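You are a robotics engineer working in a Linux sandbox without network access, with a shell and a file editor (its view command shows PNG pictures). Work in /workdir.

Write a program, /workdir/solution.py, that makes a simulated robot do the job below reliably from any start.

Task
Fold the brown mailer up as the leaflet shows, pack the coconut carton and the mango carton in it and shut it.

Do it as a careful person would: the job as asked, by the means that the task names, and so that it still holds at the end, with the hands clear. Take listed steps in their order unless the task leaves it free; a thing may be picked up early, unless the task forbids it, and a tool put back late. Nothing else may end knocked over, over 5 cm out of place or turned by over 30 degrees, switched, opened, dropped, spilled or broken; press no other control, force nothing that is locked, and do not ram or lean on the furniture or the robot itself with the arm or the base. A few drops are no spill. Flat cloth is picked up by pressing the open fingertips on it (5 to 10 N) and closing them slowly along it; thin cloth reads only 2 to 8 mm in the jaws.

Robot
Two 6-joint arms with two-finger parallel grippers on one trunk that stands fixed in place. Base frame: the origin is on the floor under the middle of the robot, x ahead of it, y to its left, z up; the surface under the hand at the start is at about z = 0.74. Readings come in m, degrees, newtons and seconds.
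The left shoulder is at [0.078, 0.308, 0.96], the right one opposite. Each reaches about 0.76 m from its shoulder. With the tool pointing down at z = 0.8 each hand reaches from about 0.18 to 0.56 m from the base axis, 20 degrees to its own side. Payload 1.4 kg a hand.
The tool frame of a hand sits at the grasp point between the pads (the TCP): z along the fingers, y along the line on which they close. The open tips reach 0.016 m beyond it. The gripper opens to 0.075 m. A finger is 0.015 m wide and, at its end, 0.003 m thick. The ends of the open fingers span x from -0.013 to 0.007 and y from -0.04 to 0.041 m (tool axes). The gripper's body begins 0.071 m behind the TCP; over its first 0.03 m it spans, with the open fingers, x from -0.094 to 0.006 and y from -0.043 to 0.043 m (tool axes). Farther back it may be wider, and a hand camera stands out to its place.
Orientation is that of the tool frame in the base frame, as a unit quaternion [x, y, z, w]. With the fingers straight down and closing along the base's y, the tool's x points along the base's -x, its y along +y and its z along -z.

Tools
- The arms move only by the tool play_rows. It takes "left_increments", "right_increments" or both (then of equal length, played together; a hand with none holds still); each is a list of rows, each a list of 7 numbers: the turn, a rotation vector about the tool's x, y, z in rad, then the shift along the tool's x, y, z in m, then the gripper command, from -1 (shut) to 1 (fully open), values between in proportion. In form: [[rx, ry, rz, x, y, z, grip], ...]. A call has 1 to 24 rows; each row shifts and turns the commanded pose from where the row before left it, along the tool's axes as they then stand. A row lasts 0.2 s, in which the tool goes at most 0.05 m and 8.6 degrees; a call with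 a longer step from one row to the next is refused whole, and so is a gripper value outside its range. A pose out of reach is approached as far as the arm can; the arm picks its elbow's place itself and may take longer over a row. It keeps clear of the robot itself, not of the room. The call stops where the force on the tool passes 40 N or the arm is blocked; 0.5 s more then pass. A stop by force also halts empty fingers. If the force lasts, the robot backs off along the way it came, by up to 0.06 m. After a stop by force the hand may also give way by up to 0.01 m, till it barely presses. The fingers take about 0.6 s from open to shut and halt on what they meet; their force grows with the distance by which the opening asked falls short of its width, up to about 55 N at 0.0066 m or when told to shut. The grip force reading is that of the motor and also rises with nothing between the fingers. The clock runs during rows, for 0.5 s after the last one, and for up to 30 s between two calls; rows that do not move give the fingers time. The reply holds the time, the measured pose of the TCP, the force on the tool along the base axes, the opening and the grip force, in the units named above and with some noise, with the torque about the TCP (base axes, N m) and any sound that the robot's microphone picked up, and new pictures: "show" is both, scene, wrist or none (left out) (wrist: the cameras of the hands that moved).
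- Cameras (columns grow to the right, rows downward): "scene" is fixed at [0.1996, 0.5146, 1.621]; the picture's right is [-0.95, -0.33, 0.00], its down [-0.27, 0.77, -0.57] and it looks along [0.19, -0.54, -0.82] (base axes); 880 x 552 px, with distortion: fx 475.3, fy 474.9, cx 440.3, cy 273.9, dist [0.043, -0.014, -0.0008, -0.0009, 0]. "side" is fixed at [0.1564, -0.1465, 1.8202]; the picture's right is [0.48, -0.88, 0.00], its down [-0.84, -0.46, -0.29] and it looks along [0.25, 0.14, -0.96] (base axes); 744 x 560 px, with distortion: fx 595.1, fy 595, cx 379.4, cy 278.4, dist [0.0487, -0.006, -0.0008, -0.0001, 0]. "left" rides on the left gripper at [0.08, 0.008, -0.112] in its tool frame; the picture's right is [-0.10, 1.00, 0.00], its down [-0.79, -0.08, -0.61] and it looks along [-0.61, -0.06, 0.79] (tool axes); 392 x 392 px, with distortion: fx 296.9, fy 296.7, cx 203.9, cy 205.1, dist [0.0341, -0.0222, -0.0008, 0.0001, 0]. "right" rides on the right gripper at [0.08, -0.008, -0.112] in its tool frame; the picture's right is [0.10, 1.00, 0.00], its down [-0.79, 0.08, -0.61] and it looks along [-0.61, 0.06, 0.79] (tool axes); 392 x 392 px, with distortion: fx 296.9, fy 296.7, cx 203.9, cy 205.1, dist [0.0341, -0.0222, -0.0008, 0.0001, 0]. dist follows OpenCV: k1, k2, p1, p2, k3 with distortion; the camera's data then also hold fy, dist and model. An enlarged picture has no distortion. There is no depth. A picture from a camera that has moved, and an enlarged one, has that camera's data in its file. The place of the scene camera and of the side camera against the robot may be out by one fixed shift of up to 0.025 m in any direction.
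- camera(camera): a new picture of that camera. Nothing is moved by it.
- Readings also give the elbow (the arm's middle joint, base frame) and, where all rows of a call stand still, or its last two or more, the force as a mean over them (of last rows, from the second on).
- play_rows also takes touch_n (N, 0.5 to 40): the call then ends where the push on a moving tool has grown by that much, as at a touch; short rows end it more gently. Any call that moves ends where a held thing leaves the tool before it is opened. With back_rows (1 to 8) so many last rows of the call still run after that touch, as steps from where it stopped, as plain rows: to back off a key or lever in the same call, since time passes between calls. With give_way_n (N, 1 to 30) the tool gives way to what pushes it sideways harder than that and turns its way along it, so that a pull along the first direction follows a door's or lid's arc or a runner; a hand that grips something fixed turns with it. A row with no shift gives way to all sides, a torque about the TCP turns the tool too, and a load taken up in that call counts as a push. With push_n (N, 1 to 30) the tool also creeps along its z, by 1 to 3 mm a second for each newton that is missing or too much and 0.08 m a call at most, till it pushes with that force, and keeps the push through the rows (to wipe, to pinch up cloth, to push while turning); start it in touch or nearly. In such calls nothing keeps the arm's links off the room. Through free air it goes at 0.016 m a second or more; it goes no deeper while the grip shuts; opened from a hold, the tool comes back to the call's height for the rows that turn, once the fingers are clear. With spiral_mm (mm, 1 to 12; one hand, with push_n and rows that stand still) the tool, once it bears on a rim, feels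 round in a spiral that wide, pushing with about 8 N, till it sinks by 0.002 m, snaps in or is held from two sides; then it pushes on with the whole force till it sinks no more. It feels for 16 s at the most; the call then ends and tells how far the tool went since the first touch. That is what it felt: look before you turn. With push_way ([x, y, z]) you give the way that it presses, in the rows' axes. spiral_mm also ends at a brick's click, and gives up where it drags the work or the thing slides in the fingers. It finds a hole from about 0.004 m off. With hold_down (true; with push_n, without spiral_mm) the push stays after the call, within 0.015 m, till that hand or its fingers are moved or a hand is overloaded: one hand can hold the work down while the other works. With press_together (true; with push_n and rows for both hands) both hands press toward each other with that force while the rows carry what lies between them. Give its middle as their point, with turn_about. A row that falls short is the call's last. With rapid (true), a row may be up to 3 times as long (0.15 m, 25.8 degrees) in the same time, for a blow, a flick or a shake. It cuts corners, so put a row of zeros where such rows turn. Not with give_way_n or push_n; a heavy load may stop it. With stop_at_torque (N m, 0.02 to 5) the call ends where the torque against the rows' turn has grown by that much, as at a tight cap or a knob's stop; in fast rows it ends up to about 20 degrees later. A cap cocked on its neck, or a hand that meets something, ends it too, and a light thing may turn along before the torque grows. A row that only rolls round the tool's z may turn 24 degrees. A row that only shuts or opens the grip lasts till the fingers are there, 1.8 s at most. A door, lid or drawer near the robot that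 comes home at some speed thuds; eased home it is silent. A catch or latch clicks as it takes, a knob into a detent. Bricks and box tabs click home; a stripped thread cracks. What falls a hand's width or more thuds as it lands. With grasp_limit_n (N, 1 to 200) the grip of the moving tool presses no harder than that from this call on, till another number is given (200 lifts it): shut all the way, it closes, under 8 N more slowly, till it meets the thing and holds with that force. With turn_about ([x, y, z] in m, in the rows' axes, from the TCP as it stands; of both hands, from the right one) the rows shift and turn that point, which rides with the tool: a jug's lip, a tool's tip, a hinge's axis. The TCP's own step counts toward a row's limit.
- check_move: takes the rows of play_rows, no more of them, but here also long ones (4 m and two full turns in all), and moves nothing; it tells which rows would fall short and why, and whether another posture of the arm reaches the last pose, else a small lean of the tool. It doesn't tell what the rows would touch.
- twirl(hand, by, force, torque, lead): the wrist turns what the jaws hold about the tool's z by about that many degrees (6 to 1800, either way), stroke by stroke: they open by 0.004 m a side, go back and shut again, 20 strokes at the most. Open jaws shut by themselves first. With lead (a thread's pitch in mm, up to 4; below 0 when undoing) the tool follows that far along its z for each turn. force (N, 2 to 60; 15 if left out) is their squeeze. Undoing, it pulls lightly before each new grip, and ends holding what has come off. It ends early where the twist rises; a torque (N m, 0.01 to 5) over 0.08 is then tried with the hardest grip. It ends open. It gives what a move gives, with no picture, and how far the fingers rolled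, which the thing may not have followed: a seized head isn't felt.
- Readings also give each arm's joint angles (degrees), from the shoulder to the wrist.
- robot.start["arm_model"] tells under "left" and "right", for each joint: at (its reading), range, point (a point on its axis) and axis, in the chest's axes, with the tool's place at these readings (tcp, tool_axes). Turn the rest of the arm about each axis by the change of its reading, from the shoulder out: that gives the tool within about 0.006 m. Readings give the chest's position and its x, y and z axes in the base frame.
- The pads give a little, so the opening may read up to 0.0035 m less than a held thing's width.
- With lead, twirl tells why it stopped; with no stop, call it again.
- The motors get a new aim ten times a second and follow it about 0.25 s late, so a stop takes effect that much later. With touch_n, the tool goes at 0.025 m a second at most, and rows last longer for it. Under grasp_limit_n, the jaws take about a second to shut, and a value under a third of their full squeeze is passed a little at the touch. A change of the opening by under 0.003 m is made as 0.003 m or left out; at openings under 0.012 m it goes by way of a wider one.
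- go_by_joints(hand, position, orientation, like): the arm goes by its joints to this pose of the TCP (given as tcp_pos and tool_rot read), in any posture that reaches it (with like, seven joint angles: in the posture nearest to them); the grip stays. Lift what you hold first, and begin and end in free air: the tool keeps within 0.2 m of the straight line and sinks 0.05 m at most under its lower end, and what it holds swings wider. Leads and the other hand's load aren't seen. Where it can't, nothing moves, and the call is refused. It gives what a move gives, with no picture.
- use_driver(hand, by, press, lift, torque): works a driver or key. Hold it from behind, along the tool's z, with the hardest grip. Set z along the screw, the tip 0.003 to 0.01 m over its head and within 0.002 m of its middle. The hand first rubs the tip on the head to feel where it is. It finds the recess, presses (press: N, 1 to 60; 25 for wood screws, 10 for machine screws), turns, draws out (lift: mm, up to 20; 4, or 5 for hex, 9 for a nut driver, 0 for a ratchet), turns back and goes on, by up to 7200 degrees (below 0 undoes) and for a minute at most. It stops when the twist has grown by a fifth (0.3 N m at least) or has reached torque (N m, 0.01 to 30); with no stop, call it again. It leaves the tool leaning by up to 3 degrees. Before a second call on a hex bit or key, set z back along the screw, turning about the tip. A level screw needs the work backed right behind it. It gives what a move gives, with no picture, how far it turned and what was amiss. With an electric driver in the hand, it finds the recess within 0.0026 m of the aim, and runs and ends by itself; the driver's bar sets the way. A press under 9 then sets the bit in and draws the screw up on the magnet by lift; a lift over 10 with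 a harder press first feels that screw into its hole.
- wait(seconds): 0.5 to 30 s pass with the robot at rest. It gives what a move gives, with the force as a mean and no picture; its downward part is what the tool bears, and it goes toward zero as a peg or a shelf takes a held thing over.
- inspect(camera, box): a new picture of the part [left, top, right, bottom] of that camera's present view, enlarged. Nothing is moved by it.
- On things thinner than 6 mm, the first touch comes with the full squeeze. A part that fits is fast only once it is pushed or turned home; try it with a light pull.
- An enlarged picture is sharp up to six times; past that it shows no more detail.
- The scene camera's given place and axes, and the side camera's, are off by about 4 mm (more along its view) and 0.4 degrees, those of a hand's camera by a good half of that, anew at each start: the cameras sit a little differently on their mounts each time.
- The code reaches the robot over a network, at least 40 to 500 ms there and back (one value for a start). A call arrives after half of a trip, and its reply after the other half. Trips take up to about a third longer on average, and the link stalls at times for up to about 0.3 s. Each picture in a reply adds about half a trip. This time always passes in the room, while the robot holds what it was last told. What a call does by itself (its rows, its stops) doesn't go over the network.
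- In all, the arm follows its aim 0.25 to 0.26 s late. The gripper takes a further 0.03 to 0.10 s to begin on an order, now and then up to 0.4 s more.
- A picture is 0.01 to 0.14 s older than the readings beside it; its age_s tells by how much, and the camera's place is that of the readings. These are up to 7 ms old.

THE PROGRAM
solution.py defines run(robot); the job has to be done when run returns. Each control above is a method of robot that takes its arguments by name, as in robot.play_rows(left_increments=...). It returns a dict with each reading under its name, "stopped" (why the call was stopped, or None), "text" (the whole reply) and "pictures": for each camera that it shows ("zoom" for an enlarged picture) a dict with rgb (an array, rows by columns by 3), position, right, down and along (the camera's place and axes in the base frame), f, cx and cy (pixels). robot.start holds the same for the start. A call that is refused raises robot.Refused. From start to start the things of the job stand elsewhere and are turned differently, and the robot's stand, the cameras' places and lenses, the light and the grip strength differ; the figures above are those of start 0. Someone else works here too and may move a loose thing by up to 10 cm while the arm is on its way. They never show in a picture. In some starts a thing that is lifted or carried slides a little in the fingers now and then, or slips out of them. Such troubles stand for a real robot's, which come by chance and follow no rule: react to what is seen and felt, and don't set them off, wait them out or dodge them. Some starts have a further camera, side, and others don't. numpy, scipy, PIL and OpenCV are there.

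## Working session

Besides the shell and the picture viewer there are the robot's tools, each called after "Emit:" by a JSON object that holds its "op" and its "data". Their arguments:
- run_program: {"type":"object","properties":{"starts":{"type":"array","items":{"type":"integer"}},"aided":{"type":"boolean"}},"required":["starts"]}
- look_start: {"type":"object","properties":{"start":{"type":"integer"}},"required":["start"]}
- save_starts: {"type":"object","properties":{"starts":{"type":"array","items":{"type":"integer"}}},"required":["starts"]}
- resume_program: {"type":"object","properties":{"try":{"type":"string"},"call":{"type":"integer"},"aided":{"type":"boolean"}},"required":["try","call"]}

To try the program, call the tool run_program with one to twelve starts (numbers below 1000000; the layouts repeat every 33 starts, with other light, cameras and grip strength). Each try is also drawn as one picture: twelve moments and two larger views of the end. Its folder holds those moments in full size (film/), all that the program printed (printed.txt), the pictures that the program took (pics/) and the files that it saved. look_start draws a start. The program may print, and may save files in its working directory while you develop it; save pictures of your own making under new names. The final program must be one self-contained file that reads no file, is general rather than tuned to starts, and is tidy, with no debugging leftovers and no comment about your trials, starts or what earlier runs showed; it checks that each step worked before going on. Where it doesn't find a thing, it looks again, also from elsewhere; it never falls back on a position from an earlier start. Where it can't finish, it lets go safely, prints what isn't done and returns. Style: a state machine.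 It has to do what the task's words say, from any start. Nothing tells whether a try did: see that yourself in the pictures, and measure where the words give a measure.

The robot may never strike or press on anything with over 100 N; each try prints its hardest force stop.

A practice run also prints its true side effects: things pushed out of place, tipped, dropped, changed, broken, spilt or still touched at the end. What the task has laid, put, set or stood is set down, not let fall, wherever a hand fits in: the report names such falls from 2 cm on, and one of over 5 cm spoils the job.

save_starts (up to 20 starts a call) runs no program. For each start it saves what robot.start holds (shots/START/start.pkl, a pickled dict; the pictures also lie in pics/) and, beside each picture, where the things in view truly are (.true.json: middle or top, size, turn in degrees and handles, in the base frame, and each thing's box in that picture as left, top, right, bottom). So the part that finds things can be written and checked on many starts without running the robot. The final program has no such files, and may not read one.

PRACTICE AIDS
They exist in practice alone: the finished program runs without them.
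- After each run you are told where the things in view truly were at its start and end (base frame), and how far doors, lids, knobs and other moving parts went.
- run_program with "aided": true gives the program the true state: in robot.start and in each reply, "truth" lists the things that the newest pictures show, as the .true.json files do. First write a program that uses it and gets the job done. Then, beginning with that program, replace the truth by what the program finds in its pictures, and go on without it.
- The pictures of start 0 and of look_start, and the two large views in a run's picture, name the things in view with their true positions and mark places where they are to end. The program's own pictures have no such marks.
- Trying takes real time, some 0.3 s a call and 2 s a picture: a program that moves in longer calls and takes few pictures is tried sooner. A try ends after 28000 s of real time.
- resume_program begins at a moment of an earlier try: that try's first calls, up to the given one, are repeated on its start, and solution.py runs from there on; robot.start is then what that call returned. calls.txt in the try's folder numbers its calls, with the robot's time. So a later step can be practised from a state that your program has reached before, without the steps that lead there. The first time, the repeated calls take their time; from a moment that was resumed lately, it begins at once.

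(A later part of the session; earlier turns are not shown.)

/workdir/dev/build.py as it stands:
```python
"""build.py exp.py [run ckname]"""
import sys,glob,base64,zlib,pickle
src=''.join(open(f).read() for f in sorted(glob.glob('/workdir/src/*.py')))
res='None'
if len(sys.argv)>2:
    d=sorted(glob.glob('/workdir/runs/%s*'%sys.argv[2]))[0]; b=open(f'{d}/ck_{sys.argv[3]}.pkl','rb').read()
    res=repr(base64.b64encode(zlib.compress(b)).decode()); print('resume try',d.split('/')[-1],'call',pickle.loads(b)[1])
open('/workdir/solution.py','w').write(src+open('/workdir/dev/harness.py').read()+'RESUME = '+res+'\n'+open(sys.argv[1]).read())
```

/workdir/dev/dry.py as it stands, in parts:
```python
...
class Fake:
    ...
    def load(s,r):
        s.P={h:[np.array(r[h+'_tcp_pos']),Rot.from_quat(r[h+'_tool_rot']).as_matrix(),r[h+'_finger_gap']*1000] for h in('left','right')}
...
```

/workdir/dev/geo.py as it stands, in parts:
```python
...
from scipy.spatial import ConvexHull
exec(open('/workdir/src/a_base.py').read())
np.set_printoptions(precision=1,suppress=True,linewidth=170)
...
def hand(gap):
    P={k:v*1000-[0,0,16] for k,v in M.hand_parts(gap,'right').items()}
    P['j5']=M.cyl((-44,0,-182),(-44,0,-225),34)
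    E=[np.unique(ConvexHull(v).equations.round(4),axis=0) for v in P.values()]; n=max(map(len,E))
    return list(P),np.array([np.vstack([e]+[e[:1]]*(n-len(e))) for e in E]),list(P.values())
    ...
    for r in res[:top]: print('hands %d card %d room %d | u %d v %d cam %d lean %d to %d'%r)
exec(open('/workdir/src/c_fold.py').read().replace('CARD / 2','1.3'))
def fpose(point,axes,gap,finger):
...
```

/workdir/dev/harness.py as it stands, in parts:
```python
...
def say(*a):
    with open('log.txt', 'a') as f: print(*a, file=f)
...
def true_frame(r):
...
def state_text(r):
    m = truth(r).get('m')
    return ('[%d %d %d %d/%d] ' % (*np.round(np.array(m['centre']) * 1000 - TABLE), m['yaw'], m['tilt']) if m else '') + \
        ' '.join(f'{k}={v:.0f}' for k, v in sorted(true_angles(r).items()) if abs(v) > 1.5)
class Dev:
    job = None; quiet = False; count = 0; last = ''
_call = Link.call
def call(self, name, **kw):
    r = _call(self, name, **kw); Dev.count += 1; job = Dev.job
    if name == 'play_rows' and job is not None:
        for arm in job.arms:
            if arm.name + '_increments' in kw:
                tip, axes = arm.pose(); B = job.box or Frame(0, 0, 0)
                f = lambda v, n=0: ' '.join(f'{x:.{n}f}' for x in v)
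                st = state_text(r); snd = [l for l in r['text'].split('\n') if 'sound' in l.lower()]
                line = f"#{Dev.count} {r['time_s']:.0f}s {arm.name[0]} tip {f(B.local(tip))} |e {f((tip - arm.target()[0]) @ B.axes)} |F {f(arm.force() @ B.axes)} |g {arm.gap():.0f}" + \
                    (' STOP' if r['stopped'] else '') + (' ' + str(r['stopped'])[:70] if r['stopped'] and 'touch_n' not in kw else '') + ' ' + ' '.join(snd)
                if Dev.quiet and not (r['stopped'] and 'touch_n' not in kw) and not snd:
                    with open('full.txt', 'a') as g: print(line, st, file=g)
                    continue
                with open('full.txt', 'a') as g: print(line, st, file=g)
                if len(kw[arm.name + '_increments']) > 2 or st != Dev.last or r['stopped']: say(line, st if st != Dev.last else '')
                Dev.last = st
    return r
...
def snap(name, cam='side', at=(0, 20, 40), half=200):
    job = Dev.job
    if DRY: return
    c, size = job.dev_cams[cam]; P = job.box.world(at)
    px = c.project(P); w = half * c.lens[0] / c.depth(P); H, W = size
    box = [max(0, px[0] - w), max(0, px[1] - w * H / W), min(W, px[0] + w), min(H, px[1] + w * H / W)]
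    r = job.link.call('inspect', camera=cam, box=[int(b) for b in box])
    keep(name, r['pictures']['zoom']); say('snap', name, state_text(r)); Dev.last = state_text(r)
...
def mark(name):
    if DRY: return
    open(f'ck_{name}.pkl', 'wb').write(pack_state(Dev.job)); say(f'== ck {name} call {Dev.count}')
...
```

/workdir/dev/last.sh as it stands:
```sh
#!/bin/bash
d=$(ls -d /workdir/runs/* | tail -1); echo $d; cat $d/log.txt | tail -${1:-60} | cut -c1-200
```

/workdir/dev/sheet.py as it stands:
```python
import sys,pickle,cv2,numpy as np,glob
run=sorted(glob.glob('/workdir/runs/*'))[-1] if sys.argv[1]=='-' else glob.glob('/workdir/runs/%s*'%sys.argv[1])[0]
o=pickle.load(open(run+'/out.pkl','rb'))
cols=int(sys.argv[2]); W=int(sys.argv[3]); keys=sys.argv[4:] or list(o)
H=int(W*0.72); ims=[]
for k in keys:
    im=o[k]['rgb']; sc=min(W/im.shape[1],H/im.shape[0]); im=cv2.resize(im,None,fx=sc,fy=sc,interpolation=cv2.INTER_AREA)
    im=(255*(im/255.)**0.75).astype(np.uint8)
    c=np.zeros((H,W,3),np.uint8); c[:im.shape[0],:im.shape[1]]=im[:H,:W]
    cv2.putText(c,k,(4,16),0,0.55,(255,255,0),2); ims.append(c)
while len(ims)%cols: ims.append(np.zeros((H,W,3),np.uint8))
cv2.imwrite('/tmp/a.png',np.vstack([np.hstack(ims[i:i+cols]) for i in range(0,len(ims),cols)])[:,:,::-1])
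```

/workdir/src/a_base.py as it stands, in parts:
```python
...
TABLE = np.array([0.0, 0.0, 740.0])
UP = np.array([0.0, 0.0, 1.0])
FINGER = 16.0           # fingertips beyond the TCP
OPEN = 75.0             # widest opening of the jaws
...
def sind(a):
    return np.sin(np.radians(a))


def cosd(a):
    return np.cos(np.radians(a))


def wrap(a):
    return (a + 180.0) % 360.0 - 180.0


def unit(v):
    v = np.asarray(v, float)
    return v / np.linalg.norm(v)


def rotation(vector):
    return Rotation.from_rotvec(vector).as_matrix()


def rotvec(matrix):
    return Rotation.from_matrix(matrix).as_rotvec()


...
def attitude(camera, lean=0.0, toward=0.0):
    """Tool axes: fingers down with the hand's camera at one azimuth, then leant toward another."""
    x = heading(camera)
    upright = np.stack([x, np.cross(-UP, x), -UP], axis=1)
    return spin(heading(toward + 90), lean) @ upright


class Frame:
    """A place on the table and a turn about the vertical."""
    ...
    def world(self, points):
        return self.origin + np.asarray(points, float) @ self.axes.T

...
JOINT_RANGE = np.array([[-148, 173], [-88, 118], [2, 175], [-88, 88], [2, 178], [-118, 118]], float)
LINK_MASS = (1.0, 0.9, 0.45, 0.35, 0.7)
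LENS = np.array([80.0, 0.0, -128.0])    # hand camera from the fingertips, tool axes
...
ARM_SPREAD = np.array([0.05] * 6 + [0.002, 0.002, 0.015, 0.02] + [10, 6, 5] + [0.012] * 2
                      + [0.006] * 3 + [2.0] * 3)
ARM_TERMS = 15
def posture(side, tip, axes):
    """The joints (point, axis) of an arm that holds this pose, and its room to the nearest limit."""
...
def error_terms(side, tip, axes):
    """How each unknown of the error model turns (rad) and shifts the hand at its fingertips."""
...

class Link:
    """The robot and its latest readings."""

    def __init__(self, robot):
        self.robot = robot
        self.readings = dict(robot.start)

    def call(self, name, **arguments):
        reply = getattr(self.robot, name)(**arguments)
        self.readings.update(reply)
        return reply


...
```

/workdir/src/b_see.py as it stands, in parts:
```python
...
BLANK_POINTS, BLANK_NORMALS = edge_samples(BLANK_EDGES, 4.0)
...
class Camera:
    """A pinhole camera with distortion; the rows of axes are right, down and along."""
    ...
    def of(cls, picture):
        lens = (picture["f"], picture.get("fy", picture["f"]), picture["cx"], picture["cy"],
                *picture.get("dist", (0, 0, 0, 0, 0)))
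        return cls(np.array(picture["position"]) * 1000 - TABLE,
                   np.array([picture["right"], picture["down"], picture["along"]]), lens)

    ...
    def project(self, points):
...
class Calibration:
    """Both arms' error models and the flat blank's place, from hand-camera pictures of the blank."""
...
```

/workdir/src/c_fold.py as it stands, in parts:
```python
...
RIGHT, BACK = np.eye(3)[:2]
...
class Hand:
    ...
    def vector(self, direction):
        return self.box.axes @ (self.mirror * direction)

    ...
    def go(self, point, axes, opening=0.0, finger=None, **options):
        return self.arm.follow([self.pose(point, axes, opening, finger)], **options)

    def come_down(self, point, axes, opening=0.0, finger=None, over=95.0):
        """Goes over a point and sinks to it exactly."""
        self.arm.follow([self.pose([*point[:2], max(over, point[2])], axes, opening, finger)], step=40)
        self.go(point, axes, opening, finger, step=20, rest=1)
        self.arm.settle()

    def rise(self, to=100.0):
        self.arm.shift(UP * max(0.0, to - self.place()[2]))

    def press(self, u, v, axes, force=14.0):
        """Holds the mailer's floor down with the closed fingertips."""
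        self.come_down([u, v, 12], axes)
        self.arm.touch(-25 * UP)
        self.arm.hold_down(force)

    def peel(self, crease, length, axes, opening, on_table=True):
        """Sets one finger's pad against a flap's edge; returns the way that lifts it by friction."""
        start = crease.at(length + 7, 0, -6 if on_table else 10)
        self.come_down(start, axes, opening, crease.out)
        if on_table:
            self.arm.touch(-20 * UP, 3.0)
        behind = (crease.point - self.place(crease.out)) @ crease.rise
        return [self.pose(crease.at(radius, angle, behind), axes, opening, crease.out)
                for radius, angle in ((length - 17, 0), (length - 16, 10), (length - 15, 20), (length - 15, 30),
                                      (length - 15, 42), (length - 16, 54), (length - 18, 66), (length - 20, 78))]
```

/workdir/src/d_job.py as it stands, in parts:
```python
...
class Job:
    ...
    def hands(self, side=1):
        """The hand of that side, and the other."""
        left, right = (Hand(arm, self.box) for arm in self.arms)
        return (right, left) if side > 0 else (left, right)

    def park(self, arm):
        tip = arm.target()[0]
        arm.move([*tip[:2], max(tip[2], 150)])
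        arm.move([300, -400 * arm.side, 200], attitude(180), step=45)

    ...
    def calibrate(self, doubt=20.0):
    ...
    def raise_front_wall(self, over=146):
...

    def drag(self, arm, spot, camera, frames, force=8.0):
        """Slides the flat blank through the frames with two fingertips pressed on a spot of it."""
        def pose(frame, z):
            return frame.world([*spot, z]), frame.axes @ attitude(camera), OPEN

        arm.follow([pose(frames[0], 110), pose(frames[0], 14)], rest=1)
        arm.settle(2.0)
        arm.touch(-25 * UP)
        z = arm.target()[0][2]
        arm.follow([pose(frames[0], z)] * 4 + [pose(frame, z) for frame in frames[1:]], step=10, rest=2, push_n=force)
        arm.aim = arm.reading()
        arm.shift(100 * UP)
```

```bash
cd /workdir; python - <<'EOF'
s=open('src/a_base.py').read()
i=s.index('class Link:')
s=s[:i]+'''def difference(pose, other):
    """The turn (rad) and shift that take one pose (tip, axes) to another."""
    return np.r_[rotvec(other[1] @ pose[1].T), other[0] - pose[0]]


def displaced(pose, change):
    return pose[0] + change[3:], rotation(change[:3]) @ pose[1]


class Link:
    """The robot and its latest readings."""

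    def __init__(self, robot):
        self.robot = robot
        self.readings = dict(robot.start)

    def call(self, name, **arguments):
        reply = getattr(self.robot, name)(**arguments)
        self.readings.update(reply)
        return reply

    def play(self, rows, **options):
        """Plays each arm's rows together; tells whether they were stopped."""
        for first in range(0, len(next(iter(rows.values()))), 24):
            reply = self.call("play_rows", **options,
                              **{arm.name + "_increments": each[first:first + 24] for arm, each in rows.items()})
            for arm in rows:
                if reply["stopped"] or arm.name + " hand out of reach" in reply["text"]:
                    arm.stay()
                    return True
        return False


class Arm:
    """One arm, moved by the true place of the point between its fingertips.

    The aim is the pose that it should read. The pose sent leads the aim by what each
    soft joint loses: a steady part, learnt in free air, and its friction."""

    def __init__(self, link, name):
        self.link, self.name = link, name
        self.side = 1 if name == "right" else -1
        self.model = np.zeros(len(ARM_SPREAD))
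        self.steady, self.friction = np.zeros(6), np.zeros(6)
        self.aim = self.sent = self.reading()
        self.opening = self.gap()

    def reading(self):
        axes = Rotation.from_quat(self.link.readings[self.name + "_tool_rot"]).as_matrix()
        tcp = np.array(self.link.readings[self.name + "_tcp_pos"]) * 1000 - TABLE
        return tcp + FINGER * axes[:, 2], axes

    def gap(self):
        return self.link.readings[self.name + "_finger_gap"] * 1000

    def force(self):
        return np.array(self.link.readings[self.name + "_contact_force"])

    def error(self, pose):
        return error_terms(self.side, *pose)[:, :ARM_TERMS] @ self.model[:ARM_TERMS]

    def as_read(self, pose):
        return displaced(pose, -self.error(displaced(pose, -self.error(pose))))

    def pose(self):
        return displaced(self.reading(), self.error(self.reading()))

    def target(self):
        return displaced(self.aim, self.error(self.aim))

    def room(self, tip, axes):
        return posture(self.side, *self.as_read((tip, axes)))[1]

    def stay(self):
        """Takes the pose where the arm has stopped as its aim."""
        self.aim = self.sent = self.reading()

    def row(self, aim, extra=np.zeros(6)):
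        """The row to an aim; extra is a change to the steady lead."""
        joints = error_terms(self.side, *aim)[:, :6]
        self.steady += np.linalg.solve(joints, extra)
        step = np.linalg.solve(joints, difference(self.aim, aim) + extra)
        self.friction = np.clip(self.friction + 6 * step, -JOINT_FRICTION, JOINT_FRICTION)
        change = difference(self.sent, displaced(aim, joints @ (self.steady + self.friction)))
        change /= max(1.0, np.linalg.norm(change[:3]) / 0.145, np.linalg.norm(change[3:]) / 47)
        (tip, axes), (next_tip, next_axes) = self.sent, displaced(self.sent, change)
        self.aim, self.sent = aim, (next_tip, next_axes)
        shift = axes.T @ (next_tip - tip - FINGER * (next_axes[:, 2] - axes[:, 2])) / 1000
        grip = np.clip(2 * self.opening / OPEN - 1, -1, 1)
        return [float(value) for value in (*rotvec(axes.T @ next_axes), *shift, grip)]

    def rows(self, way, step, count=None):
        """Rows through the poses (tip, axes, opening) of a way, at most step mm each."""
        rows = []
        pose = self.target()
        for *next_pose, opening in way:
            change, first = difference(pose, next_pose), self.opening
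            parts = count or int(max(np.linalg.norm(change[3:]) / step, np.linalg.norm(change[:3]) / 0.12) + 0.999) or 1
            for share in np.arange(1, parts + 1) / parts:
                self.opening = first + share * (opening - first)
                rows.append(self.row(self.as_read(displaced(pose, share * change))))
            pose = next_pose
        return rows

    def rest_rows(self, count):
        return [self.row(self.aim) for _ in range(count)]

    def play(self, rows, **options):
        return self.link.play({self: rows}, **options)

    def follow(self, way, step=30.0, rest=0, **options):
        return self.play(self.rows(way, step) + self.rest_rows(rest), **options)

    def move(self, tip=None, axes=None, opening=None, **options):
        now_tip, now_axes = self.target()
        return self.follow([(now_tip if tip is None else np.asarray(tip, float),
                             now_axes if axes is None else axes,
                             self.opening if opening is None else opening)], **options)

    def shift(self, by, **options):
        return self.move(self.target()[0] + by, **options)

    def settle(self, within=1.2):
        """In free air, takes up what the soft joints leave between the aim and the hand."""
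        for _ in range(3):
            miss = difference(self.reading(), self.aim)
            if np.linalg.norm(miss[3:]) < within and np.linalg.norm(miss[:3]) < 0.015:
                break
            self.play([self.row(self.aim, 0.85 * miss)] + self.rest_rows(1))

    def touch(self, by, force=4.0):
        """Goes slowly by so much, or until it meets something."""
        aim, sent, way = self.aim, self.sent, unit(by)
        met = self.shift(by, step=5.0, touch_n=force)
        if met:
            tip = self.reading()[0]
            self.aim, self.sent = ((start + way * ((tip - start) @ way), axes) for start, axes in (aim, sent))
        return met

    def hold_down(self, force):
        self.play(self.rest_rows(5), push_n=force, hold_down=True)
        self.aim = self.reading()
'''
s=s.replace("LINK_MASS = ","JOINT_FRICTION = np.radians([0.1, 0.2, 0.15, 0.5, 0.35, 0.5])\nLINK_MASS = ")
open('src/a_base.py','w').write(s)
s=open('src/c_fold.py').read()
s=s.replace('''        """Goes over a point and sinks to it exactly."""
        self.arm.follow([self.pose([*point[:2], max(over, point[2])], axes, opening, finger)], step=40)
        self.go(point, axes, opening, finger, step=20, rest=1)
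        self.arm.settle()
''','''        """Goes over a point in free air and sinks to it exactly."""
        self.arm.follow([self.pose([*point[:2], z], axes, opening, finger) for z in (max(over, point[2]), point[2])],
                        rest=2)
        self.arm.settle()
''').replace("[u, v, 12]","[u, v, 20]").replace("touch(-25 * UP)","touch(-30 * UP)").replace("-6 if on_table","-16 if on_table").replace("touch(-20 * UP, 3.0)","touch(-28 * UP, 3.0)")
open('src/c_fold.py','w').write(s)
s=open('src/d_job.py').read()
i=s.index('    def drag(')
s=s[:i]+'''    def drag(self, spots, frames, force=7.0):
        """Slides the flat blank through the frames with each hand's fingertips pressed on a spot of it."""
        def pose(arm, spot, frame, z):
            return frame.world([*spot, z]), attitude(180 + 15 * arm.side), 0.0

        for arm, spot in zip(self.arms, spots):
            arm.follow([pose(arm, spot, frames[0], z) for z in (110, 25)], rest=2)
            arm.settle(3.0)
            arm.touch(-45 * UP)
        heights = [arm.target()[0][2] for arm in self.arms]
        self.link.play({arm: arm.rows([pose(arm, spot, frame, z) for frame in frames[:1] * 4 + frames + frames[-1:]], 0, 1)
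                        for arm, spot, z in zip(self.arms, spots, heights)}, push_n=force)
        for arm in self.arms:
            arm.aim = arm.reading()
        self.link.play({arm: arm.rows([(arm.target()[0] + 100 * UP, arm.target()[1], 0.0)], 0, 4) for arm in self.arms})
'''
open('src/d_job.py','w').write(s)
s=open('dev/harness.py').read()
s=s.replace("snd = [l for l in r['text'].split('\\n') if 'sound' in l.lower()]","snd = [l[:150] for l in r['text'].split('\\n') if 'sound' in l.lower() or arm.name + ' hand out of reach' in l]")
open('dev/harness.py','w').write(s)
EOF
cat > /tmp/e.py <<'EOF'
def between(a,b,n):
    return [Frame(a.x+(b.x-a.x)*t,a.y+(b.y-a.y)*t,a.yaw+wrap(b.yaw-a.yaw)*t) for t in np.linspace(0,1,n)]
def spots(a, mid):
    return [(100*cosd(d-mid), 20+100*sind(d-mid)) for d in (90,-90)]
def experiment(job):
    job.box = true_frame(job.link.readings)
    Dev.quiet = True
    for arm in job.arms: job.park(arm)
    Dev.quiet = False
    a=job.box
    job.drag(spots(a,a.yaw-20),between(a,Frame(400,0,a.yaw-40),10)); snap('a')
    a=job.box=true_frame(job.link.readings); say(a.x,a.y,a.yaw)
    job.drag(spots(a,-112),between(a,Frame(375,0,-90),10)); snap('b')
    a=job.box=true_frame(job.link.readings); say(a.x,a.y,a.yaw)
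    Dev.quiet = True
    for arm in job.arms: job.park(arm)
    _add = Calibration.add
    def add(self, arm, view):
        ok = _add(self, arm, view)
        if not ok: say('calibration picture failed')
        return ok
    Calibration.add = add
    job.calibrate(0.3); Dev.quiet = False
    mark('cal')
    job.raise_front_wall()
    snap('front'); mark('front')
EOF
python dev/build.py /tmp/e.py
```

```text
(no output)
```

Emit:
{"op": "run_program", "data": {"starts": [32], "aided": true}}

```text
start 32: the program ran to its end; ended at 168 s after 86 calls; force stops 1, the hardest at 40 N; side effects: mailer is still touched; picture: runs/017_start32/film.png
truly, at the start (base frame, m): brown mailer middle [0.347, -0.007, 0.741], turned -97.0 degrees; coconut carton middle [0.411, 0.362, 0.75], turned -127.0 degrees; brown mailer inside top [0.351, -0.007, 0.743], turned -97.0 degrees; mango carton middle [0.432, -0.413, 0.75], turned 156.0 degrees; brown mailer left inner wall middle [0.369, 0.186, 0.741], turned to 0.0 degrees (shut 90.0, open 0.0); brown mailer left wall top middle [0.365, 0.152, 0.741], turned to 0.0 degrees (shut 90.0, open 0.0); brown mailer right inner wall middle [0.325, -0.2, 0.741], turned to 0.0 degrees (shut 90.0, open 0.0); brown mailer right wall top middle [0.329, -0.166, 0.741], turned to 0.0 degrees (shut 90.0, open 0.0); brown mailer left outer wall middle [0.361, 0.117, 0.741], turned to -0.0 degrees (shut 90.0, open 0.0); brown mailer right outer wall middle [0.333, -0.131, 0.741], turned to -0.0 degrees (shut 90.0, open 0.0); brown mailer right back ear middle [0.42, -0.131, 0.741], turned to 0.0 degrees (shut 90.0, open 0.0); brown mailer left front ear middle [0.274, 0.117, 0.741], turned to -0.0 degrees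 (shut 90.0, open 0.0); brown mailer left back ear middle [0.446, 0.097, 0.741], turned to 0.0 degrees (shut 90.0, open 0.0); brown mailer right front ear middle [0.248, -0.111, 0.741], turned to -0.0 degrees (shut 90.0, open 0.0); brown mailer right lid wing middle [0.509, -0.131, 0.741], turned to 0.0 degrees (shut 90.0, open 0.0); brown mailer back wall middle [0.435, -0.017, 0.741], turned to -0.0 degrees (shut 90.0, open 0.0)
truly, at the end (base frame, m): brown mailer middle [0.369, -0.001, 0.742], turned -104.0 degrees; coconut carton middle [0.411, 0.362, 0.75], turned -127.0 degrees; brown mailer inside top [0.372, -0.002, 0.743], turned -104.0 degrees; mango carton middle [0.432, -0.413, 0.75], turned 156.0 degrees; brown mailer back wall middle [0.454, -0.023, 0.741], turned to 0.0 degrees (shut 90.0, open 0.0); brown mailer left outer wall middle [0.4, 0.12, 0.742], turned to -0.0 degrees (shut 90.0, open 0.0); brown mailer left back ear middle [0.481, 0.089, 0.742], turned to 0.0 degrees (shut 90.0, open 0.0); brown mailer left wall top middle [0.408, 0.154, 0.742], turned to 0.0 degrees (shut 90.0, open 0.0); brown mailer front wall middle [0.284, 0.021, 0.742], turned to -0.0 degrees (shut 90.0, open 0.0); brown mailer right front ear middle [0.256, -0.091, 0.742], turned to 0.0 degrees (shut 90.0, open 0.0); brown mailer left front ear middle [0.313, 0.132, 0.742], turned to 0.0 degrees (shut 90.0, open 0.0); brown mailer left inner wall middle [0.417, 0.187, 0.742], turned to 0.0 degrees (shut 90.0, open 0.0); brown mailer right outer wall middle [0.337, -0.122, 0.742], turned to 0.0 degrees (shut 90.0, open 0.0); brown mailer lid middle [0.538, -0.044, 0.741], turned to -0.0 degrees (shut 90.0, open 0.0); brown mailer left lid wing middle [0.564, 0.058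, 0.742], turned to 0.0 degrees (shut 90.0, open 0.0); brown mailer right wall top middle [0.329, -0.156, 0.742], turned to 0.0 degrees (shut 90.0, open 0.0)
truly, parts that move: brown mailer left inner wall turns from 90 (shut) to 0 (open) degrees: 0 at the start, 0 to 0 on the way, 0 at the end; brown mailer left wall top turns from 90 (shut) to 0 (open) degrees: 0 at the start, 0 to 0 on the way, 0 at the end; brown mailer right inner wall turns from 90 (shut) to 0 (open) degrees: 0 at the start, 0 to 0 on the way, 0 at the end; brown mailer right wall top turns from 90 (shut) to 0 (open) degrees: 0 at the start, 0 to 0 on the way, 0 at the end; brown mailer left outer wall turns from 90 (shut) to 0 (open) degrees: -0 at the start, -0 to -0 on the way, -0 at the end; brown mailer right outer wall turns from 90 (shut) to 0 (open) degrees: -0 at the start, -0 to -0 on the way, 0 at the end; brown mailer right back ear turns from 90 (shut) to 0 (open) degrees: 0 at the start, 0 to 0 on the way, 0 at the end; brown mailer left front ear turns from 90 (shut) to 0 (open) degrees: -0 at the start, -0 to -0 on the way, 0 at the end
```

```bash
cd /workdir; dev/last.sh 70; python dev/sheet.py - 3 420
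```

```text
/workdir/runs/017_start32
#5 10s l tip -85 -26 25 |e 4 -1 0 |F -0 0 2 |g 0  [347 -7 1 -97/0] 
#9 16s l tip -91 -25 4 |e -2 -1 24 |F -1 -2 1 |g 0 STOP  
#10 20s r tip 87 68 20 |e -2 4 -5 |F -0 -1 2 |g 0  
#12 24s r tip 90 65 2 |e 0 -0 22 |F 0 -1 3 |g 0 STOP  [347 -7 2 -97/0] 
#13 28s l tip -102 69 2 |e -5 -21 -2 |F -1 -6 6 |g 0  [366 -1 2 -109/0] 
#13 28s r tip 92 58 2 |e -5 14 -1 |F -1 6 9 |g 0  
#14 29s l tip -101 70 89 |e 1 1 -13 |F -0 -0 -1 |g 0  
#14 29s r tip 93 62 97 |e 1 3 -5 |F -0 -0 -0 |g 0  
snap a [366 -1 2 -109/0] 
366.0 -1.0 -108.62157936648758
#16 32s l tip -92 -18 15 |e 1 -1 -10 |F -0 0 0 |g 0  
#19 37s l tip -92 -21 3 |e 1 -3 23 |F 0 -2 0 |g 0 STOP  
#20 39s r tip 94 62 21 |e 1 5 -4 |F 0 -0 1 |g 0  [366 -1 1 -109/0] 
#22 42s r tip 92 56 2 |e -1 -1 22 |F 0 1 5 |g 0 STOP  
#23 46s l tip -89 -24 3 |e -3 14 -0 |F -3 2 6 |g 0  [368 -1 1 -106/0] 
#23 46s r tip 77 77 -0 |e 12 -15 -2 |F 5 -4 7 |g 0  
#24 48s l tip -84 -26 99 |e 5 -2 -5 |F 0 1 -2 |g 0  [369 -1 2 -104/0] 
#24 48s r tip 74 79 91 |e -3 2 -9 |F -2 -0 -1 |g 0  
snap b [369 -1 2 -104/0] 
369.0 -1.0 -104.46568536620251
== ck cal call 73
#74 140s l tip -49 35 21 |e 1 0 1 |F 0 0 1 |g 0  
#77 144s l tip -49 34 5 |e 1 -1 15 |F -1 -3 1 |g 0 STOP  [369 -1 1 -104/0] 
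#78 146s l tip -50 34 2 |e 0 -1 -3 |F -1 -1 18 |g 0  [368 -1 1 -104/0] 
#79 151s r tip 55 -109 7 |e 10 2 -14 |F 1 -0 4 |g 34 STOP stopped in row 19 (right hand): the force on the tool passed its limit  
#80 152s r tip 53 -110 8 |e -2 -1 29 |F 1 0 0 |g 34 STOP  
#81 154s r tip 51 -95 9 |e 6 -8 2 |F 3 -2 4 |g 34  [369 -1 2 -104/0] 
#82 158s r tip 50 -53 51 |e 5 -7 2 |F 2 -0 0 |g 34  
#83 164s r tip 48 -12 34 |e 3 -7 2 |F 2 -1 0 |g 34  
#84 167s r tip 49 -62 53 |e 4 -8 1 |F -2 1 -1 |g 40  
snap front [369 -1 2 -104/0] 
== ck front call 86
```

View /tmp/a.png

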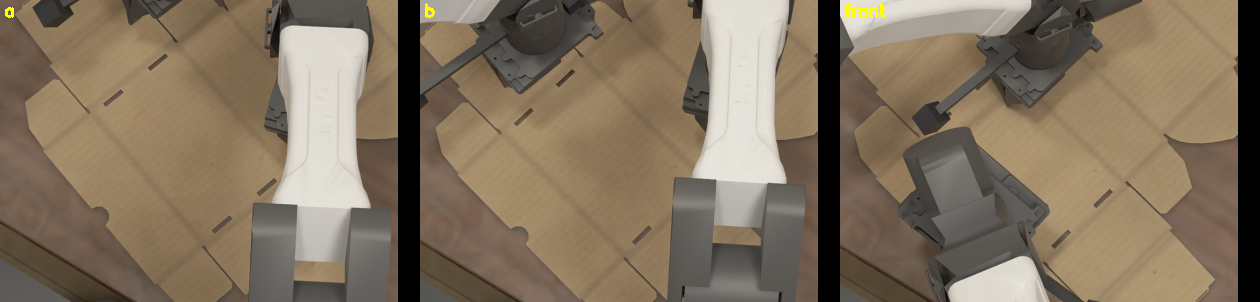

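```bash
cd /workdir; ls runs/017*/film; python -c "
import cv2,glob
f=sorted(glob.glob('runs/017*/film/*'))
print([cv2.imread(x).shape for x in f][-3:])
"; python - <<'EOF'
import cv2,glob,numpy as np
im=cv2.imread(glob.glob('/workdir/runs/017*/film.png')[0]); print(im.shape)
cv2.imwrite('/tmp/a.png',im[-560:])
EOF
```

```text
00_0s.png
01_11s.png
02_28s.png
03_46s.png
04_59s.png
05_74s.png
06_87s.png
07_99s.png
08_114s.png
09_135s.png
10_152s.png
11_168s.png
[(400, 640, 3), (400, 640, 3), (400, 640, 3)]
(1000, 1280, 3)
```

View /tmp/a.png

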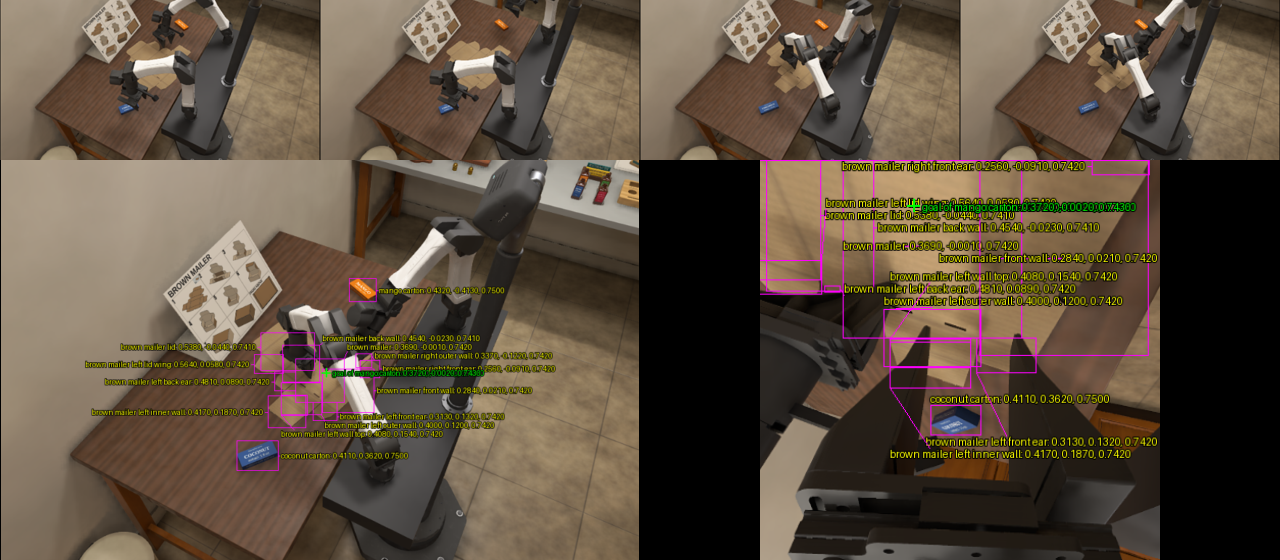

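```bash
cd /workdir; cat > /tmp/r.py <<'EOF'
import sys,pickle,numpy as np,cv2,glob,json
exec(open('/workdir/src/a_base.py').read()+open('/workdir/src/b_see.py').read())
def top(pic,z=0,res=2.0,xr=(100,950),yr=(-600,600)):
    c=Camera.of(pic); x=np.arange(xr[1],xr[0],-res); y=np.arange(yr[1],yr[0],-res); Y,X=np.meshgrid(y,x)
    m=c.project(np.stack([X,Y,0*X+z],-1)).astype(np.float32); return cv2.remap(pic['rgb'],m[...,0],m[...,1],cv2.INTER_LINEAR)
if __name__=='__main__':
    s=pickle.load(open('/workdir/shots/32/start.pkl','rb')); ims=[]
    for k in('side','scene'):
        im=top(s['pictures'][k])
        for F,col in((Frame(347,-7,-97),(0,255,0)),(Frame(369,-1,-104),(255,0,0))):
            for p in F.world(BLANK_POINTS): cv2.circle(im,(int((600-p[1])/2),int((950-p[0])/2)),1,col,-1)
        ims.append(im)
    cv2.imwrite('/tmp/a.png',np.hstack(ims)[:,:,::-1])
EOF
python /tmp/r.py
```

```text
(no output)
```

View /tmp/a.png

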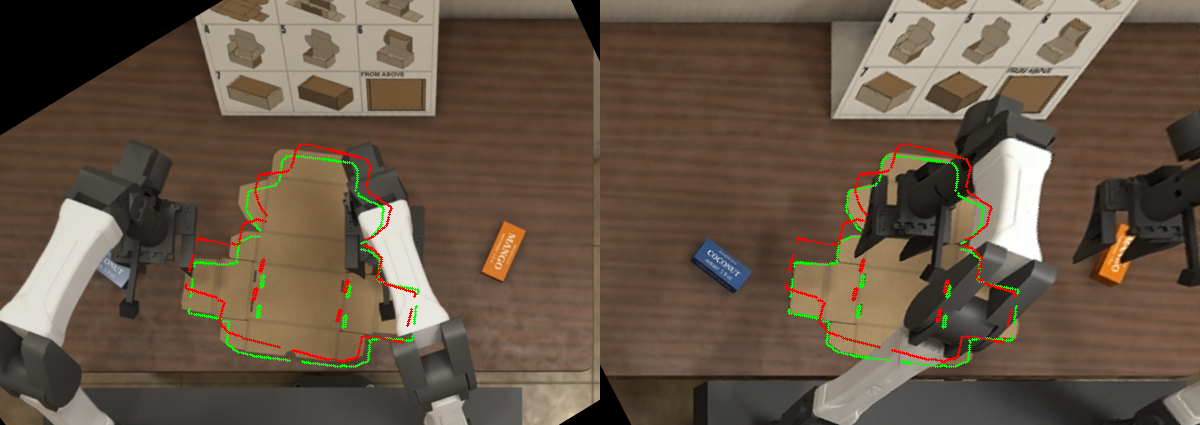

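```bash
cd /workdir; head -32 runs/014*/full.txt | cut -c1-130; grep -n -i "drag" -A12 runs/0{03,04,05,06,07,08,09,10,11,12,13}*/solution.py | head -30
```

```text
#1 1s l tip -181 -10 197 |e 0 0 -0 |F -0 -1 -0 |g 75  [347 -7 1 -97/0] 
#2 3s l tip -402 -92 201 |e -2 1 1 |F 1 -2 -1 |g 75  [347 -7 1 -97/0] 
#3 4s r tip 176 22 197 |e -0 -0 0 |F 1 1 -1 |g 75  [347 -7 1 -97/0] 
#4 6s r tip 394 -3 196 |e -2 -1 -4 |F 1 -2 -1 |g 75  [347 -7 1 -97/0] 
#5 10s l tip -19 -1 16 |e 1 -1 2 |F -0 0 2 |g 75  [347 -7 1 -97/0] 
#6 12s l tip -19 -1 14 |e 2 -2 1 |F 0 1 1 |g 75  [347 -7 1 -97/0] 
#7 13s l tip -20 -1 6 |e -0 -1 17 |F -0 -1 1 |g 75 STOP  [347 -7 1 -97/0] 
#8 16s l tip -15 14 4 |e 3 4 -2 |F -0 0 10 |g 75  [347 -7 1 -97/0] 
#9 18s l tip -13 15 94 |e 2 0 -10 |F -0 1 0 |g 75  [347 -7 1 -97/0] 
#11 22s l tip -128 -2 12 |e -3 -2 -2 |F -0 -1 0 |g 75  [347 -7 1 -97/0] 
#12 24s l tip -126 -1 12 |e -3 -2 -4 |F 1 -0 0 |g 75  [347 -7 1 -97/0] 
#13 25s l tip -127 -1 12 |e -2 -2 -4 |F 2 2 -0 |g 75  [347 -7 1 -97/0] 
#14 26s l tip -125 2 13 |e -1 2 -3 |F 1 2 -1 |g 75  [347 -7 1 -97/0] 
#15 28s l tip -126 1 5 |e -1 1 16 |F 1 -2 1 |g 75 STOP  [347 -7 1 -97/0] 
#16 31s l tip -129 6 4 |e 4 4 -2 |F 2 -4 6 |g 75  [353 -2 2 -96/0] 
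#17 33s l tip -130 8 96 |e -1 1 -8 |F -0 -1 -1 |g 75  [353 -2 2 -96/0] 
#19 35s l tip -126 -4 11 |e -1 -4 -3 |F 0 0 1 |g 75  [353 -2 2 -96/0] 
#20 37s l tip -124 3 13 |e 1 -0 -3 |F -0 -2 1 |g 75  [353 -2 2 -96/0] 
#21 38s l tip -126 -2 13 |e -0 1 -1 |F 2 3 -2 |g 75  [353 -2 2 -96/0] 
#22 39s l tip -125 0 14 |e -1 -1 -1 |F -0 -1 -1 |g 75  [353 -2 2 -96/0] 
#23 41s l tip -128 -2 5 |e -3 -2 16 |F -1 -2 1 |g 75 STOP  [353 -2 1 -96/0] 
#24 44s l tip -127 -1 3 |e 1 1 -2 |F 2 -4 9 |g 75  [354 -1 2 -96/0] 
#25 46s l tip -127 2 98 |e -0 3 -5 |F 0 1 -1 |g 75  [354 0 2 -96/0] 
#27 48s l tip -123 2 144 |e 2 4 -6 |F 0 -0 -1 |g 75  [354 0 2 -96/0] 
#28 51s l tip -396 -103 199 |e -4 -4 -1 |F 1 -2 -1 |g 75  [354 0 2 -96/0] 
#29 55s l tip -109 -1 126 |e 1 -1 -4 |F -1 -3 -1 |g 75  [354 0 2 -96/0] 
#31 59s l tip -32 -112 65 |e -2 -2 -4 |F 1 2 -1 |g 75  [354 0 2 -96/0] 
#33 62s l tip -44 -12 68 |e -4 -2 -2 |F -1 -1 -0 |g 75  [354 0 2 -96/0] 
#35 65s l tip -105 -50 55 |e -5 -0 -5 |F 0 -1 1 |g 75  [354 0 2 -96/0] 
#37 70s l tip -133 84 56 |e -3 -1 -4 |F -0 -4 0 |g 75  [354 0 2 -96/0] 
#39 73s l tip -93 25 64 |e -3 -5 -6 |F 1 2 0 |g 75  [354 0 2 -96/0] 
#41 76s l tip -219 -1 58 |e -4 -1 -2 |F -0 -1 -1 |g 75  [354 0 2 -96/0] 
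```

```bash
cd /workdir; python - <<'EOF'
s=open('src/c_fold.py').read()
s=s.replace('''        self.arm.follow([self.pose([*point[:2], z], axes, opening, finger) for z in (max(over, point[2]), point[2])],
                        rest=2)
        self.arm.settle()
''','''        self.go([*point[:2], max(over, point[2])], axes, opening, finger, step=40, rest=1)
        self.arm.learn()
        self.go(point, axes, opening, finger, step=20, rest=1)
        self.arm.settle()
''')
open('src/c_fold.py','w').write(s)
s=open('src/a_base.py').read()
s=s.replace('''    def row(self, aim, extra=np.zeros(6)):
        """The row to an aim; extra is a change to the steady lead."""
        joints = error_terms(self.side, *aim)[:, :6]
        self.steady += np.linalg.solve(joints, extra)
        step = np.linalg.solve(joints, difference(self.aim, aim) + extra)
        self.friction = np.clip(self.friction + 6 * step, -JOINT_FRICTION, JOINT_FRICTION)
''','''    def lead(self, step):
        self.friction = np.clip(self.friction + 6 * step, -JOINT_FRICTION, JOINT_FRICTION)

    def learn(self):
        """In free air, adds what lies between the hand and its aim to the steady lead."""
        step = 0.85 * np.linalg.solve(error_terms(self.side, *self.aim)[:, :6], difference(self.reading(), self.aim))
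        self.steady += step
        self.lead(step)

    def row(self, aim):
        joints = error_terms(self.side, *aim)[:, :6]
        self.lead(np.linalg.solve(joints, difference(self.aim, aim)))
''').replace('''            self.play([self.row(self.aim, 0.85 * miss)] + self.rest_rows(1))
''','''            self.learn()
            self.play(self.rest_rows(2))
''').replace('''        """In free air, takes up what the soft joints leave between the aim and the hand."""
''','')
open('src/a_base.py','w').write(s)
s=open('dev/harness.py').read()
s=s.replace("if len(kw[arm.name + '_increments']) > 2 or st != Dev.last or r['stopped']:","if len(kw[arm.name + '_increments']) > 2 or st != Dev.last or r['stopped'] or Dev.all:").replace("job = None; quiet","all = False; job = None; quiet")
s=s.replace("""'[%d %d %d %d/%d] ' % (*np.round(np.array(m['centre']) * 1000 - TABLE), m['yaw'], m['tilt'])""","""'[%d %d %d %.0f/%d] ' % (*np.round(np.array(m['centre']) * 1000 - TABLE), m['yaw'], m['tilt'])""")
open('dev/harness.py','w').write(s)
EOF
cat > /tmp/e.py <<'EOF'
def experiment(job):
    Dev.all = True
    job.box = true_frame(job.link.readings)
    hand = job.hands(1)[0]; arm = hand.arm
    for F, spot, d in ((5, (60, 0), 1), (12, (60, 0), -1), (8, (190, 0), 1)):
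        job.box = true_frame(job.link.readings); hand = job.hands(1)[0]
        Dev.quiet = F != 5
        hand.come_down([*spot, 20], attitude(270)); arm.touch(-30 * UP)
        Dev.quiet = False
        arm.shift(-UP * F / 1.8, rest=2)
        for k in range(4): arm.shift(hand.vector(RIGHT) * 14 * d, step=5)
        arm.shift(-hand.vector(RIGHT) * 12 * d, step=5)
        hand.rise(50)
EOF
python dev/build.py /tmp/e.py 017 cal
```

```text
resume try 017_start32 call 73
```

Emit:
{"op": "resume_program", "data": {"try": "017_start32", "call": 73, "aided": true}}

```text
start 32: the program ran to its end; ended at 192 s after 36 calls; force stops 0; side effects: none; picture: runs/018_start32/film.png
truly, at the start (base frame, m): brown mailer middle [0.347, -0.007, 0.741], turned -97.0 degrees; coconut carton middle [0.411, 0.362, 0.75], turned -127.0 degrees; brown mailer inside top [0.351, -0.007, 0.743], turned -97.0 degrees; mango carton middle [0.432, -0.413, 0.75], turned 156.0 degrees; brown mailer left inner wall middle [0.369, 0.186, 0.741], turned to 0.0 degrees (shut 90.0, open 0.0); brown mailer left wall top middle [0.365, 0.152, 0.741], turned to 0.0 degrees (shut 90.0, open 0.0); brown mailer right inner wall middle [0.325, -0.2, 0.741], turned to 0.0 degrees (shut 90.0, open 0.0); brown mailer right wall top middle [0.329, -0.166, 0.741], turned to 0.0 degrees (shut 90.0, open 0.0); brown mailer left outer wall middle [0.361, 0.117, 0.741], turned to -0.0 degrees (shut 90.0, open 0.0); brown mailer right outer wall middle [0.333, -0.131, 0.741], turned to -0.0 degrees (shut 90.0, open 0.0); brown mailer right back ear middle [0.42, -0.131, 0.741], turned to 0.0 degrees (shut 90.0, open 0.0); brown mailer left front ear middle [0.274, 0.117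, 0.741], turned to -0.0 degrees (shut 90.0, open 0.0); brown mailer left back ear middle [0.446, 0.097, 0.741], turned to 0.0 degrees (shut 90.0, open 0.0); brown mailer right front ear middle [0.248, -0.111, 0.741], turned to -0.0 degrees (shut 90.0, open 0.0); brown mailer right lid wing middle [0.509, -0.131, 0.741], turned to 0.0 degrees (shut 90.0, open 0.0); brown mailer back wall middle [0.435, -0.017, 0.741], turned to -0.0 degrees (shut 90.0, open 0.0)
truly, at the end (base frame, m): brown mailer middle [0.37, 0.01, 0.742], turned -106.0 degrees; coconut carton middle [0.411, 0.362, 0.75], turned -127.0 degrees; brown mailer inside top [0.374, 0.008, 0.743], turned -106.0 degrees; mango carton middle [0.432, -0.413, 0.75], turned 156.0 degrees; brown mailer right inner wall middle [0.318, -0.178, 0.742], turned to 0.1 degrees (shut 90.0, open 0.0); brown mailer right wall top middle [0.328, -0.145, 0.742], turned to -0.1 degrees (shut 90.0, open 0.0); brown mailer right outer wall middle [0.337, -0.111, 0.742], turned to 0.0 degrees (shut 90.0, open 0.0); brown mailer right front ear middle [0.256, -0.078, 0.742], turned to 0.0 degrees (shut 90.0, open 0.0); brown mailer right back ear middle [0.423, -0.124, 0.742], turned to 0.0 degrees (shut 90.0, open 0.0); brown mailer right lid wing middle [0.511, -0.139, 0.742], turned to 0.0 degrees (shut 90.0, open 0.0); brown mailer front wall middle [0.286, 0.033, 0.742], turned to 0.0 degrees (shut 90.0, open 0.0); brown mailer back wall middle [0.455, -0.014, 0.742], turned to -0.0 degrees (shut 90.0, open 0.0); brown mailer lid middle [0.538, -0.037, 0.742], turned to 0.0 degrees (shut 90.0, open 0.0); brown mailer left inner wall middle [0.422, 0.197, 0.742], turned to 0.0 degrees (shut 90.0, open 0.0); brown mailer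 left front ear middle [0.318, 0.143, 0.742], turned to 0.0 degrees (shut 90.0, open 0.0); brown mailer left wall top middle [0.413, 0.164, 0.742], turned to 0.0 degrees (shut 90.0, open 0.0)
truly, parts that move: brown mailer left inner wall turns from 90 (shut) to 0 (open) degrees: 0 at the start, 0 to 0 on the way, 0 at the end; brown mailer left wall top turns from 90 (shut) to 0 (open) degrees: 0 at the start, 0 to 0 on the way, 0 at the end; brown mailer right inner wall turns from 90 (shut) to 0 (open) degrees: 0 at the start, 0 to 0.1 on the way, 0.1 at the end; brown mailer right wall top turns from 90 (shut) to 0 (open) degrees: 0 at the start, -0.1 to 0 on the way, -0.1 at the end; brown mailer left outer wall turns from 90 (shut) to 0 (open) degrees: -0 at the start, -0 to -0 on the way, 0 at the end; brown mailer right outer wall turns from 90 (shut) to 0 (open) degrees: -0 at the start, -0 to -0 on the way, 0 at the end; brown mailer right back ear turns from 90 (shut) to 0 (open) degrees: 0 at the start, 0 to 0 on the way, 0 at the end; brown mailer left front ear turns from 90 (shut) to 0 (open) degrees: -0 at the start, -0 to -0 on the way, 0 at the end
```

```bash
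cd /workdir; dev/last.sh 70
```

```text
/workdir/runs/018_start32
#74 138s r tip 59 -3 82 |e -1 -3 -13 |F 2 -2 0 |g 0  [369 -1 2 -104/0] 
#75 140s r tip 57 3 17 |e -3 3 -3 |F 1 -0 1 |g 0  
#76 142s r tip 61 2 19 |e 1 2 -1 |F -2 3 -1 |g 0  
#77 143s r tip 60 1 21 |e -0 1 1 |F 0 -1 -0 |g 0  
#78 144s r tip 59 1 21 |e -1 1 1 |F 0 0 0 |g 0  
#79 146s r tip 58 -0 3 |e -2 -0 13 |F 1 1 3 |g 0 STOP  [368 -1 1 -104/0] 
#80 148s r tip 58 1 15 |e -2 1 14 |F -0 0 -1 |g 0  
#81 149s r tip 73 -0 16 |e -1 -0 16 |F -2 2 -1 |g 0  
#82 150s r tip 87 0 16 |e -1 0 16 |F -1 2 -0 |g 0  
#83 152s r tip 101 0 15 |e -1 0 15 |F -1 2 -2 |g 0  
#84 153s r tip 116 -0 15 |e -0 -1 15 |F -2 2 -0 |g 0  
#85 155s r tip 103 -1 15 |e -1 -2 15 |F 2 -0 1 |g 0  
#86 156s r tip 103 -1 49 |e -1 -1 14 |F -1 -0 -1 |g 0  
#91 164s r tip 60 -0 2 |e 0 -0 5 |F 3 -1 11 |g 0  
#92 166s r tip 58 -1 2 |e 12 -1 6 |F 4 1 10 |g 0  [368 0 1 -104/0] 
#93 167s r tip 47 -2 2 |e 15 -3 6 |F 5 -1 9 |g 0  [369 9 1 -105/0] 
#94 169s r tip 32 -3 2 |e 13 -3 6 |F 5 -0 7 |g 0  [372 22 1 -105/0] 
#95 170s r tip 18 -3 2 |e 14 -3 6 |F 5 -0 9 |g 0  [375 33 1 -106/0] 
#96 172s r tip 20 -2 3 |e 4 -2 6 |F -0 1 11 |g 0  
#97 173s r tip 17 0 44 |e 1 0 1 |F 1 -0 -1 |g 0  
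#103 183s r tip 189 -1 2 |e -1 -1 3 |F 3 3 16 |g 0  [375 33 2 -106/0] 
#104 184s r tip 193 1 2 |e -11 0 4 |F -2 1 11 |g 0  
#105 186s r tip 198 1 2 |e -20 1 4 |F -6 -0 10 |g 0  [375 29 2 -106/0] 
#106 187s r tip 209 2 2 |e -23 2 4 |F -6 1 12 |g 0  [373 20 2 -106/0] 
#107 189s r tip 222 3 2 |e -24 3 4 |F -7 1 12 |g 0  [371 10 2 -106/0] 
#108 190s r tip 220 2 2 |e -14 2 3 |F -0 1 12 |g 0  
#109 191s r tip 229 2 46 |e -5 2 -1 |F -0 -0 -1 |g 0  [370 10 2 -106/0] 
```

```bash
cd /workdir; python - <<'EOF'
s=open('src/a_base.py').read()
s=s.replace('''        self.aim = self.sent = self.reading()

    def lead''','''        self.aim = self.sent = self.reading()
        self.steady[:] = 0

    def stay_on_line(self, aim, sent, way, beyond=0.0):
        """The robot has ended a move along a line by itself, with its command so far beyond the hand."""
        tip = self.reading()[0]
        self.aim = aim[0] + way * ((tip - aim[0]) @ way), aim[1]
        self.sent = sent[0] + way * ((tip - sent[0]) @ way + beyond), sent[1]
        joints = error_terms(self.side, *self.aim)[:, :6]
        self.steady = np.linalg.solve(joints, difference(self.aim, (self.sent[0] - beyond * way, sent[1]))) - self.friction

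    def lead''')
i=s.index('    def touch(')
s=s[:i]+'''    def touch(self, by, force=4.0):
        """Goes slowly by so much, or until it meets something."""
        aim, sent = self.aim, self.sent
        met = self.shift(by, step=5.0, touch_n=force)
        if met:
            self.stay_on_line(aim, sent, unit(by))
        return met

    def hold_down(self, force):
        self.play(self.rest_rows(5), push_n=force, hold_down=True)
        self.stay_on_line(self.aim, self.sent, self.aim[1][:, 2], force / STIFFNESS)
'''
s=s.replace("LINK_MASS = ","STIFFNESS = 1.8         # N per mm that a hand is commanded into the table\nLINK_MASS = ")
open('src/a_base.py','w').write(s)
s=open('src/d_job.py').read()
i=s.index('    def drag(')
s=s[:i]+'''    def drag(self, spots, frames, force=7.0):
        """Slides the flat blank through the frames with each hand's fingertips pressed on a spot of it."""
        ways = {}
        for arm, spot in zip(self.arms, spots):
            axes = attitude(180 + 15 * arm.side)
            tips = [frame.world([*spot, 0]) for frame in frames]
            arm.follow([(tips[0] + 110 * UP, axes, 0.0)], step=40, rest=1)
            arm.learn()
            arm.move(tips[0] + 20 * UP, rest=1)
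            arm.settle(2.0)
            arm.touch(-35 * UP)
            lag = 1.5 * force * unit(tips[-1] - tips[-2])
            tips = tips[:1] * 4 + tips[1:] + [tips[-1] + lag] * 3 + tips[-1:]
            ways[arm] = [(tip + arm.target()[0][2] * UP, axes, 0.0) for tip in tips]
        self.link.play({arm: arm.rows(way, 0, 1) for arm, way in ways.items()}, push_n=force)
        for arm in self.arms:
            arm.stay_on_line(arm.aim, arm.sent, -UP, force / STIFFNESS)
        self.link.play({arm: arm.rows([(way[-1][0] + 100 * UP, *way[-1][1:])], 0, 4) for arm, way in ways.items()})
'''
open('src/d_job.py','w').write(s)
EOF
cat > /tmp/e.py <<'EOF'
def between(a,b,n):
    return [Frame(a.x+(b.x-a.x)*t,a.y+(b.y-a.y)*t,a.yaw+wrap(b.yaw-a.yaw)*t) for t in np.linspace(0,1,n)]
def experiment(job):
    for arm in job.arms: arm.shift(-UP*0); arm.play(arm.rest_rows(1))
    for k in range(3):
        a=job.box=true_frame(job.link.readings); say(a.x,a.y,a.yaw)
        if abs(a.yaw+90)<1.5 and np.hypot(a.x-378,a.y)<6: break
        job.drag([(-194,0),(194,0)],between(a,Frame(378,0,-90),10))
    job.box=true_frame(job.link.readings)
    Dev.quiet = True
    for arm in job.arms: job.park(arm)
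    Dev.quiet = False
    mark('canon')
    job.raise_front_wall()
    snap('front'); mark('front')
EOF
python dev/build.py /tmp/e.py 017 cal
```

```text
resume try 017_start32 call 73
```

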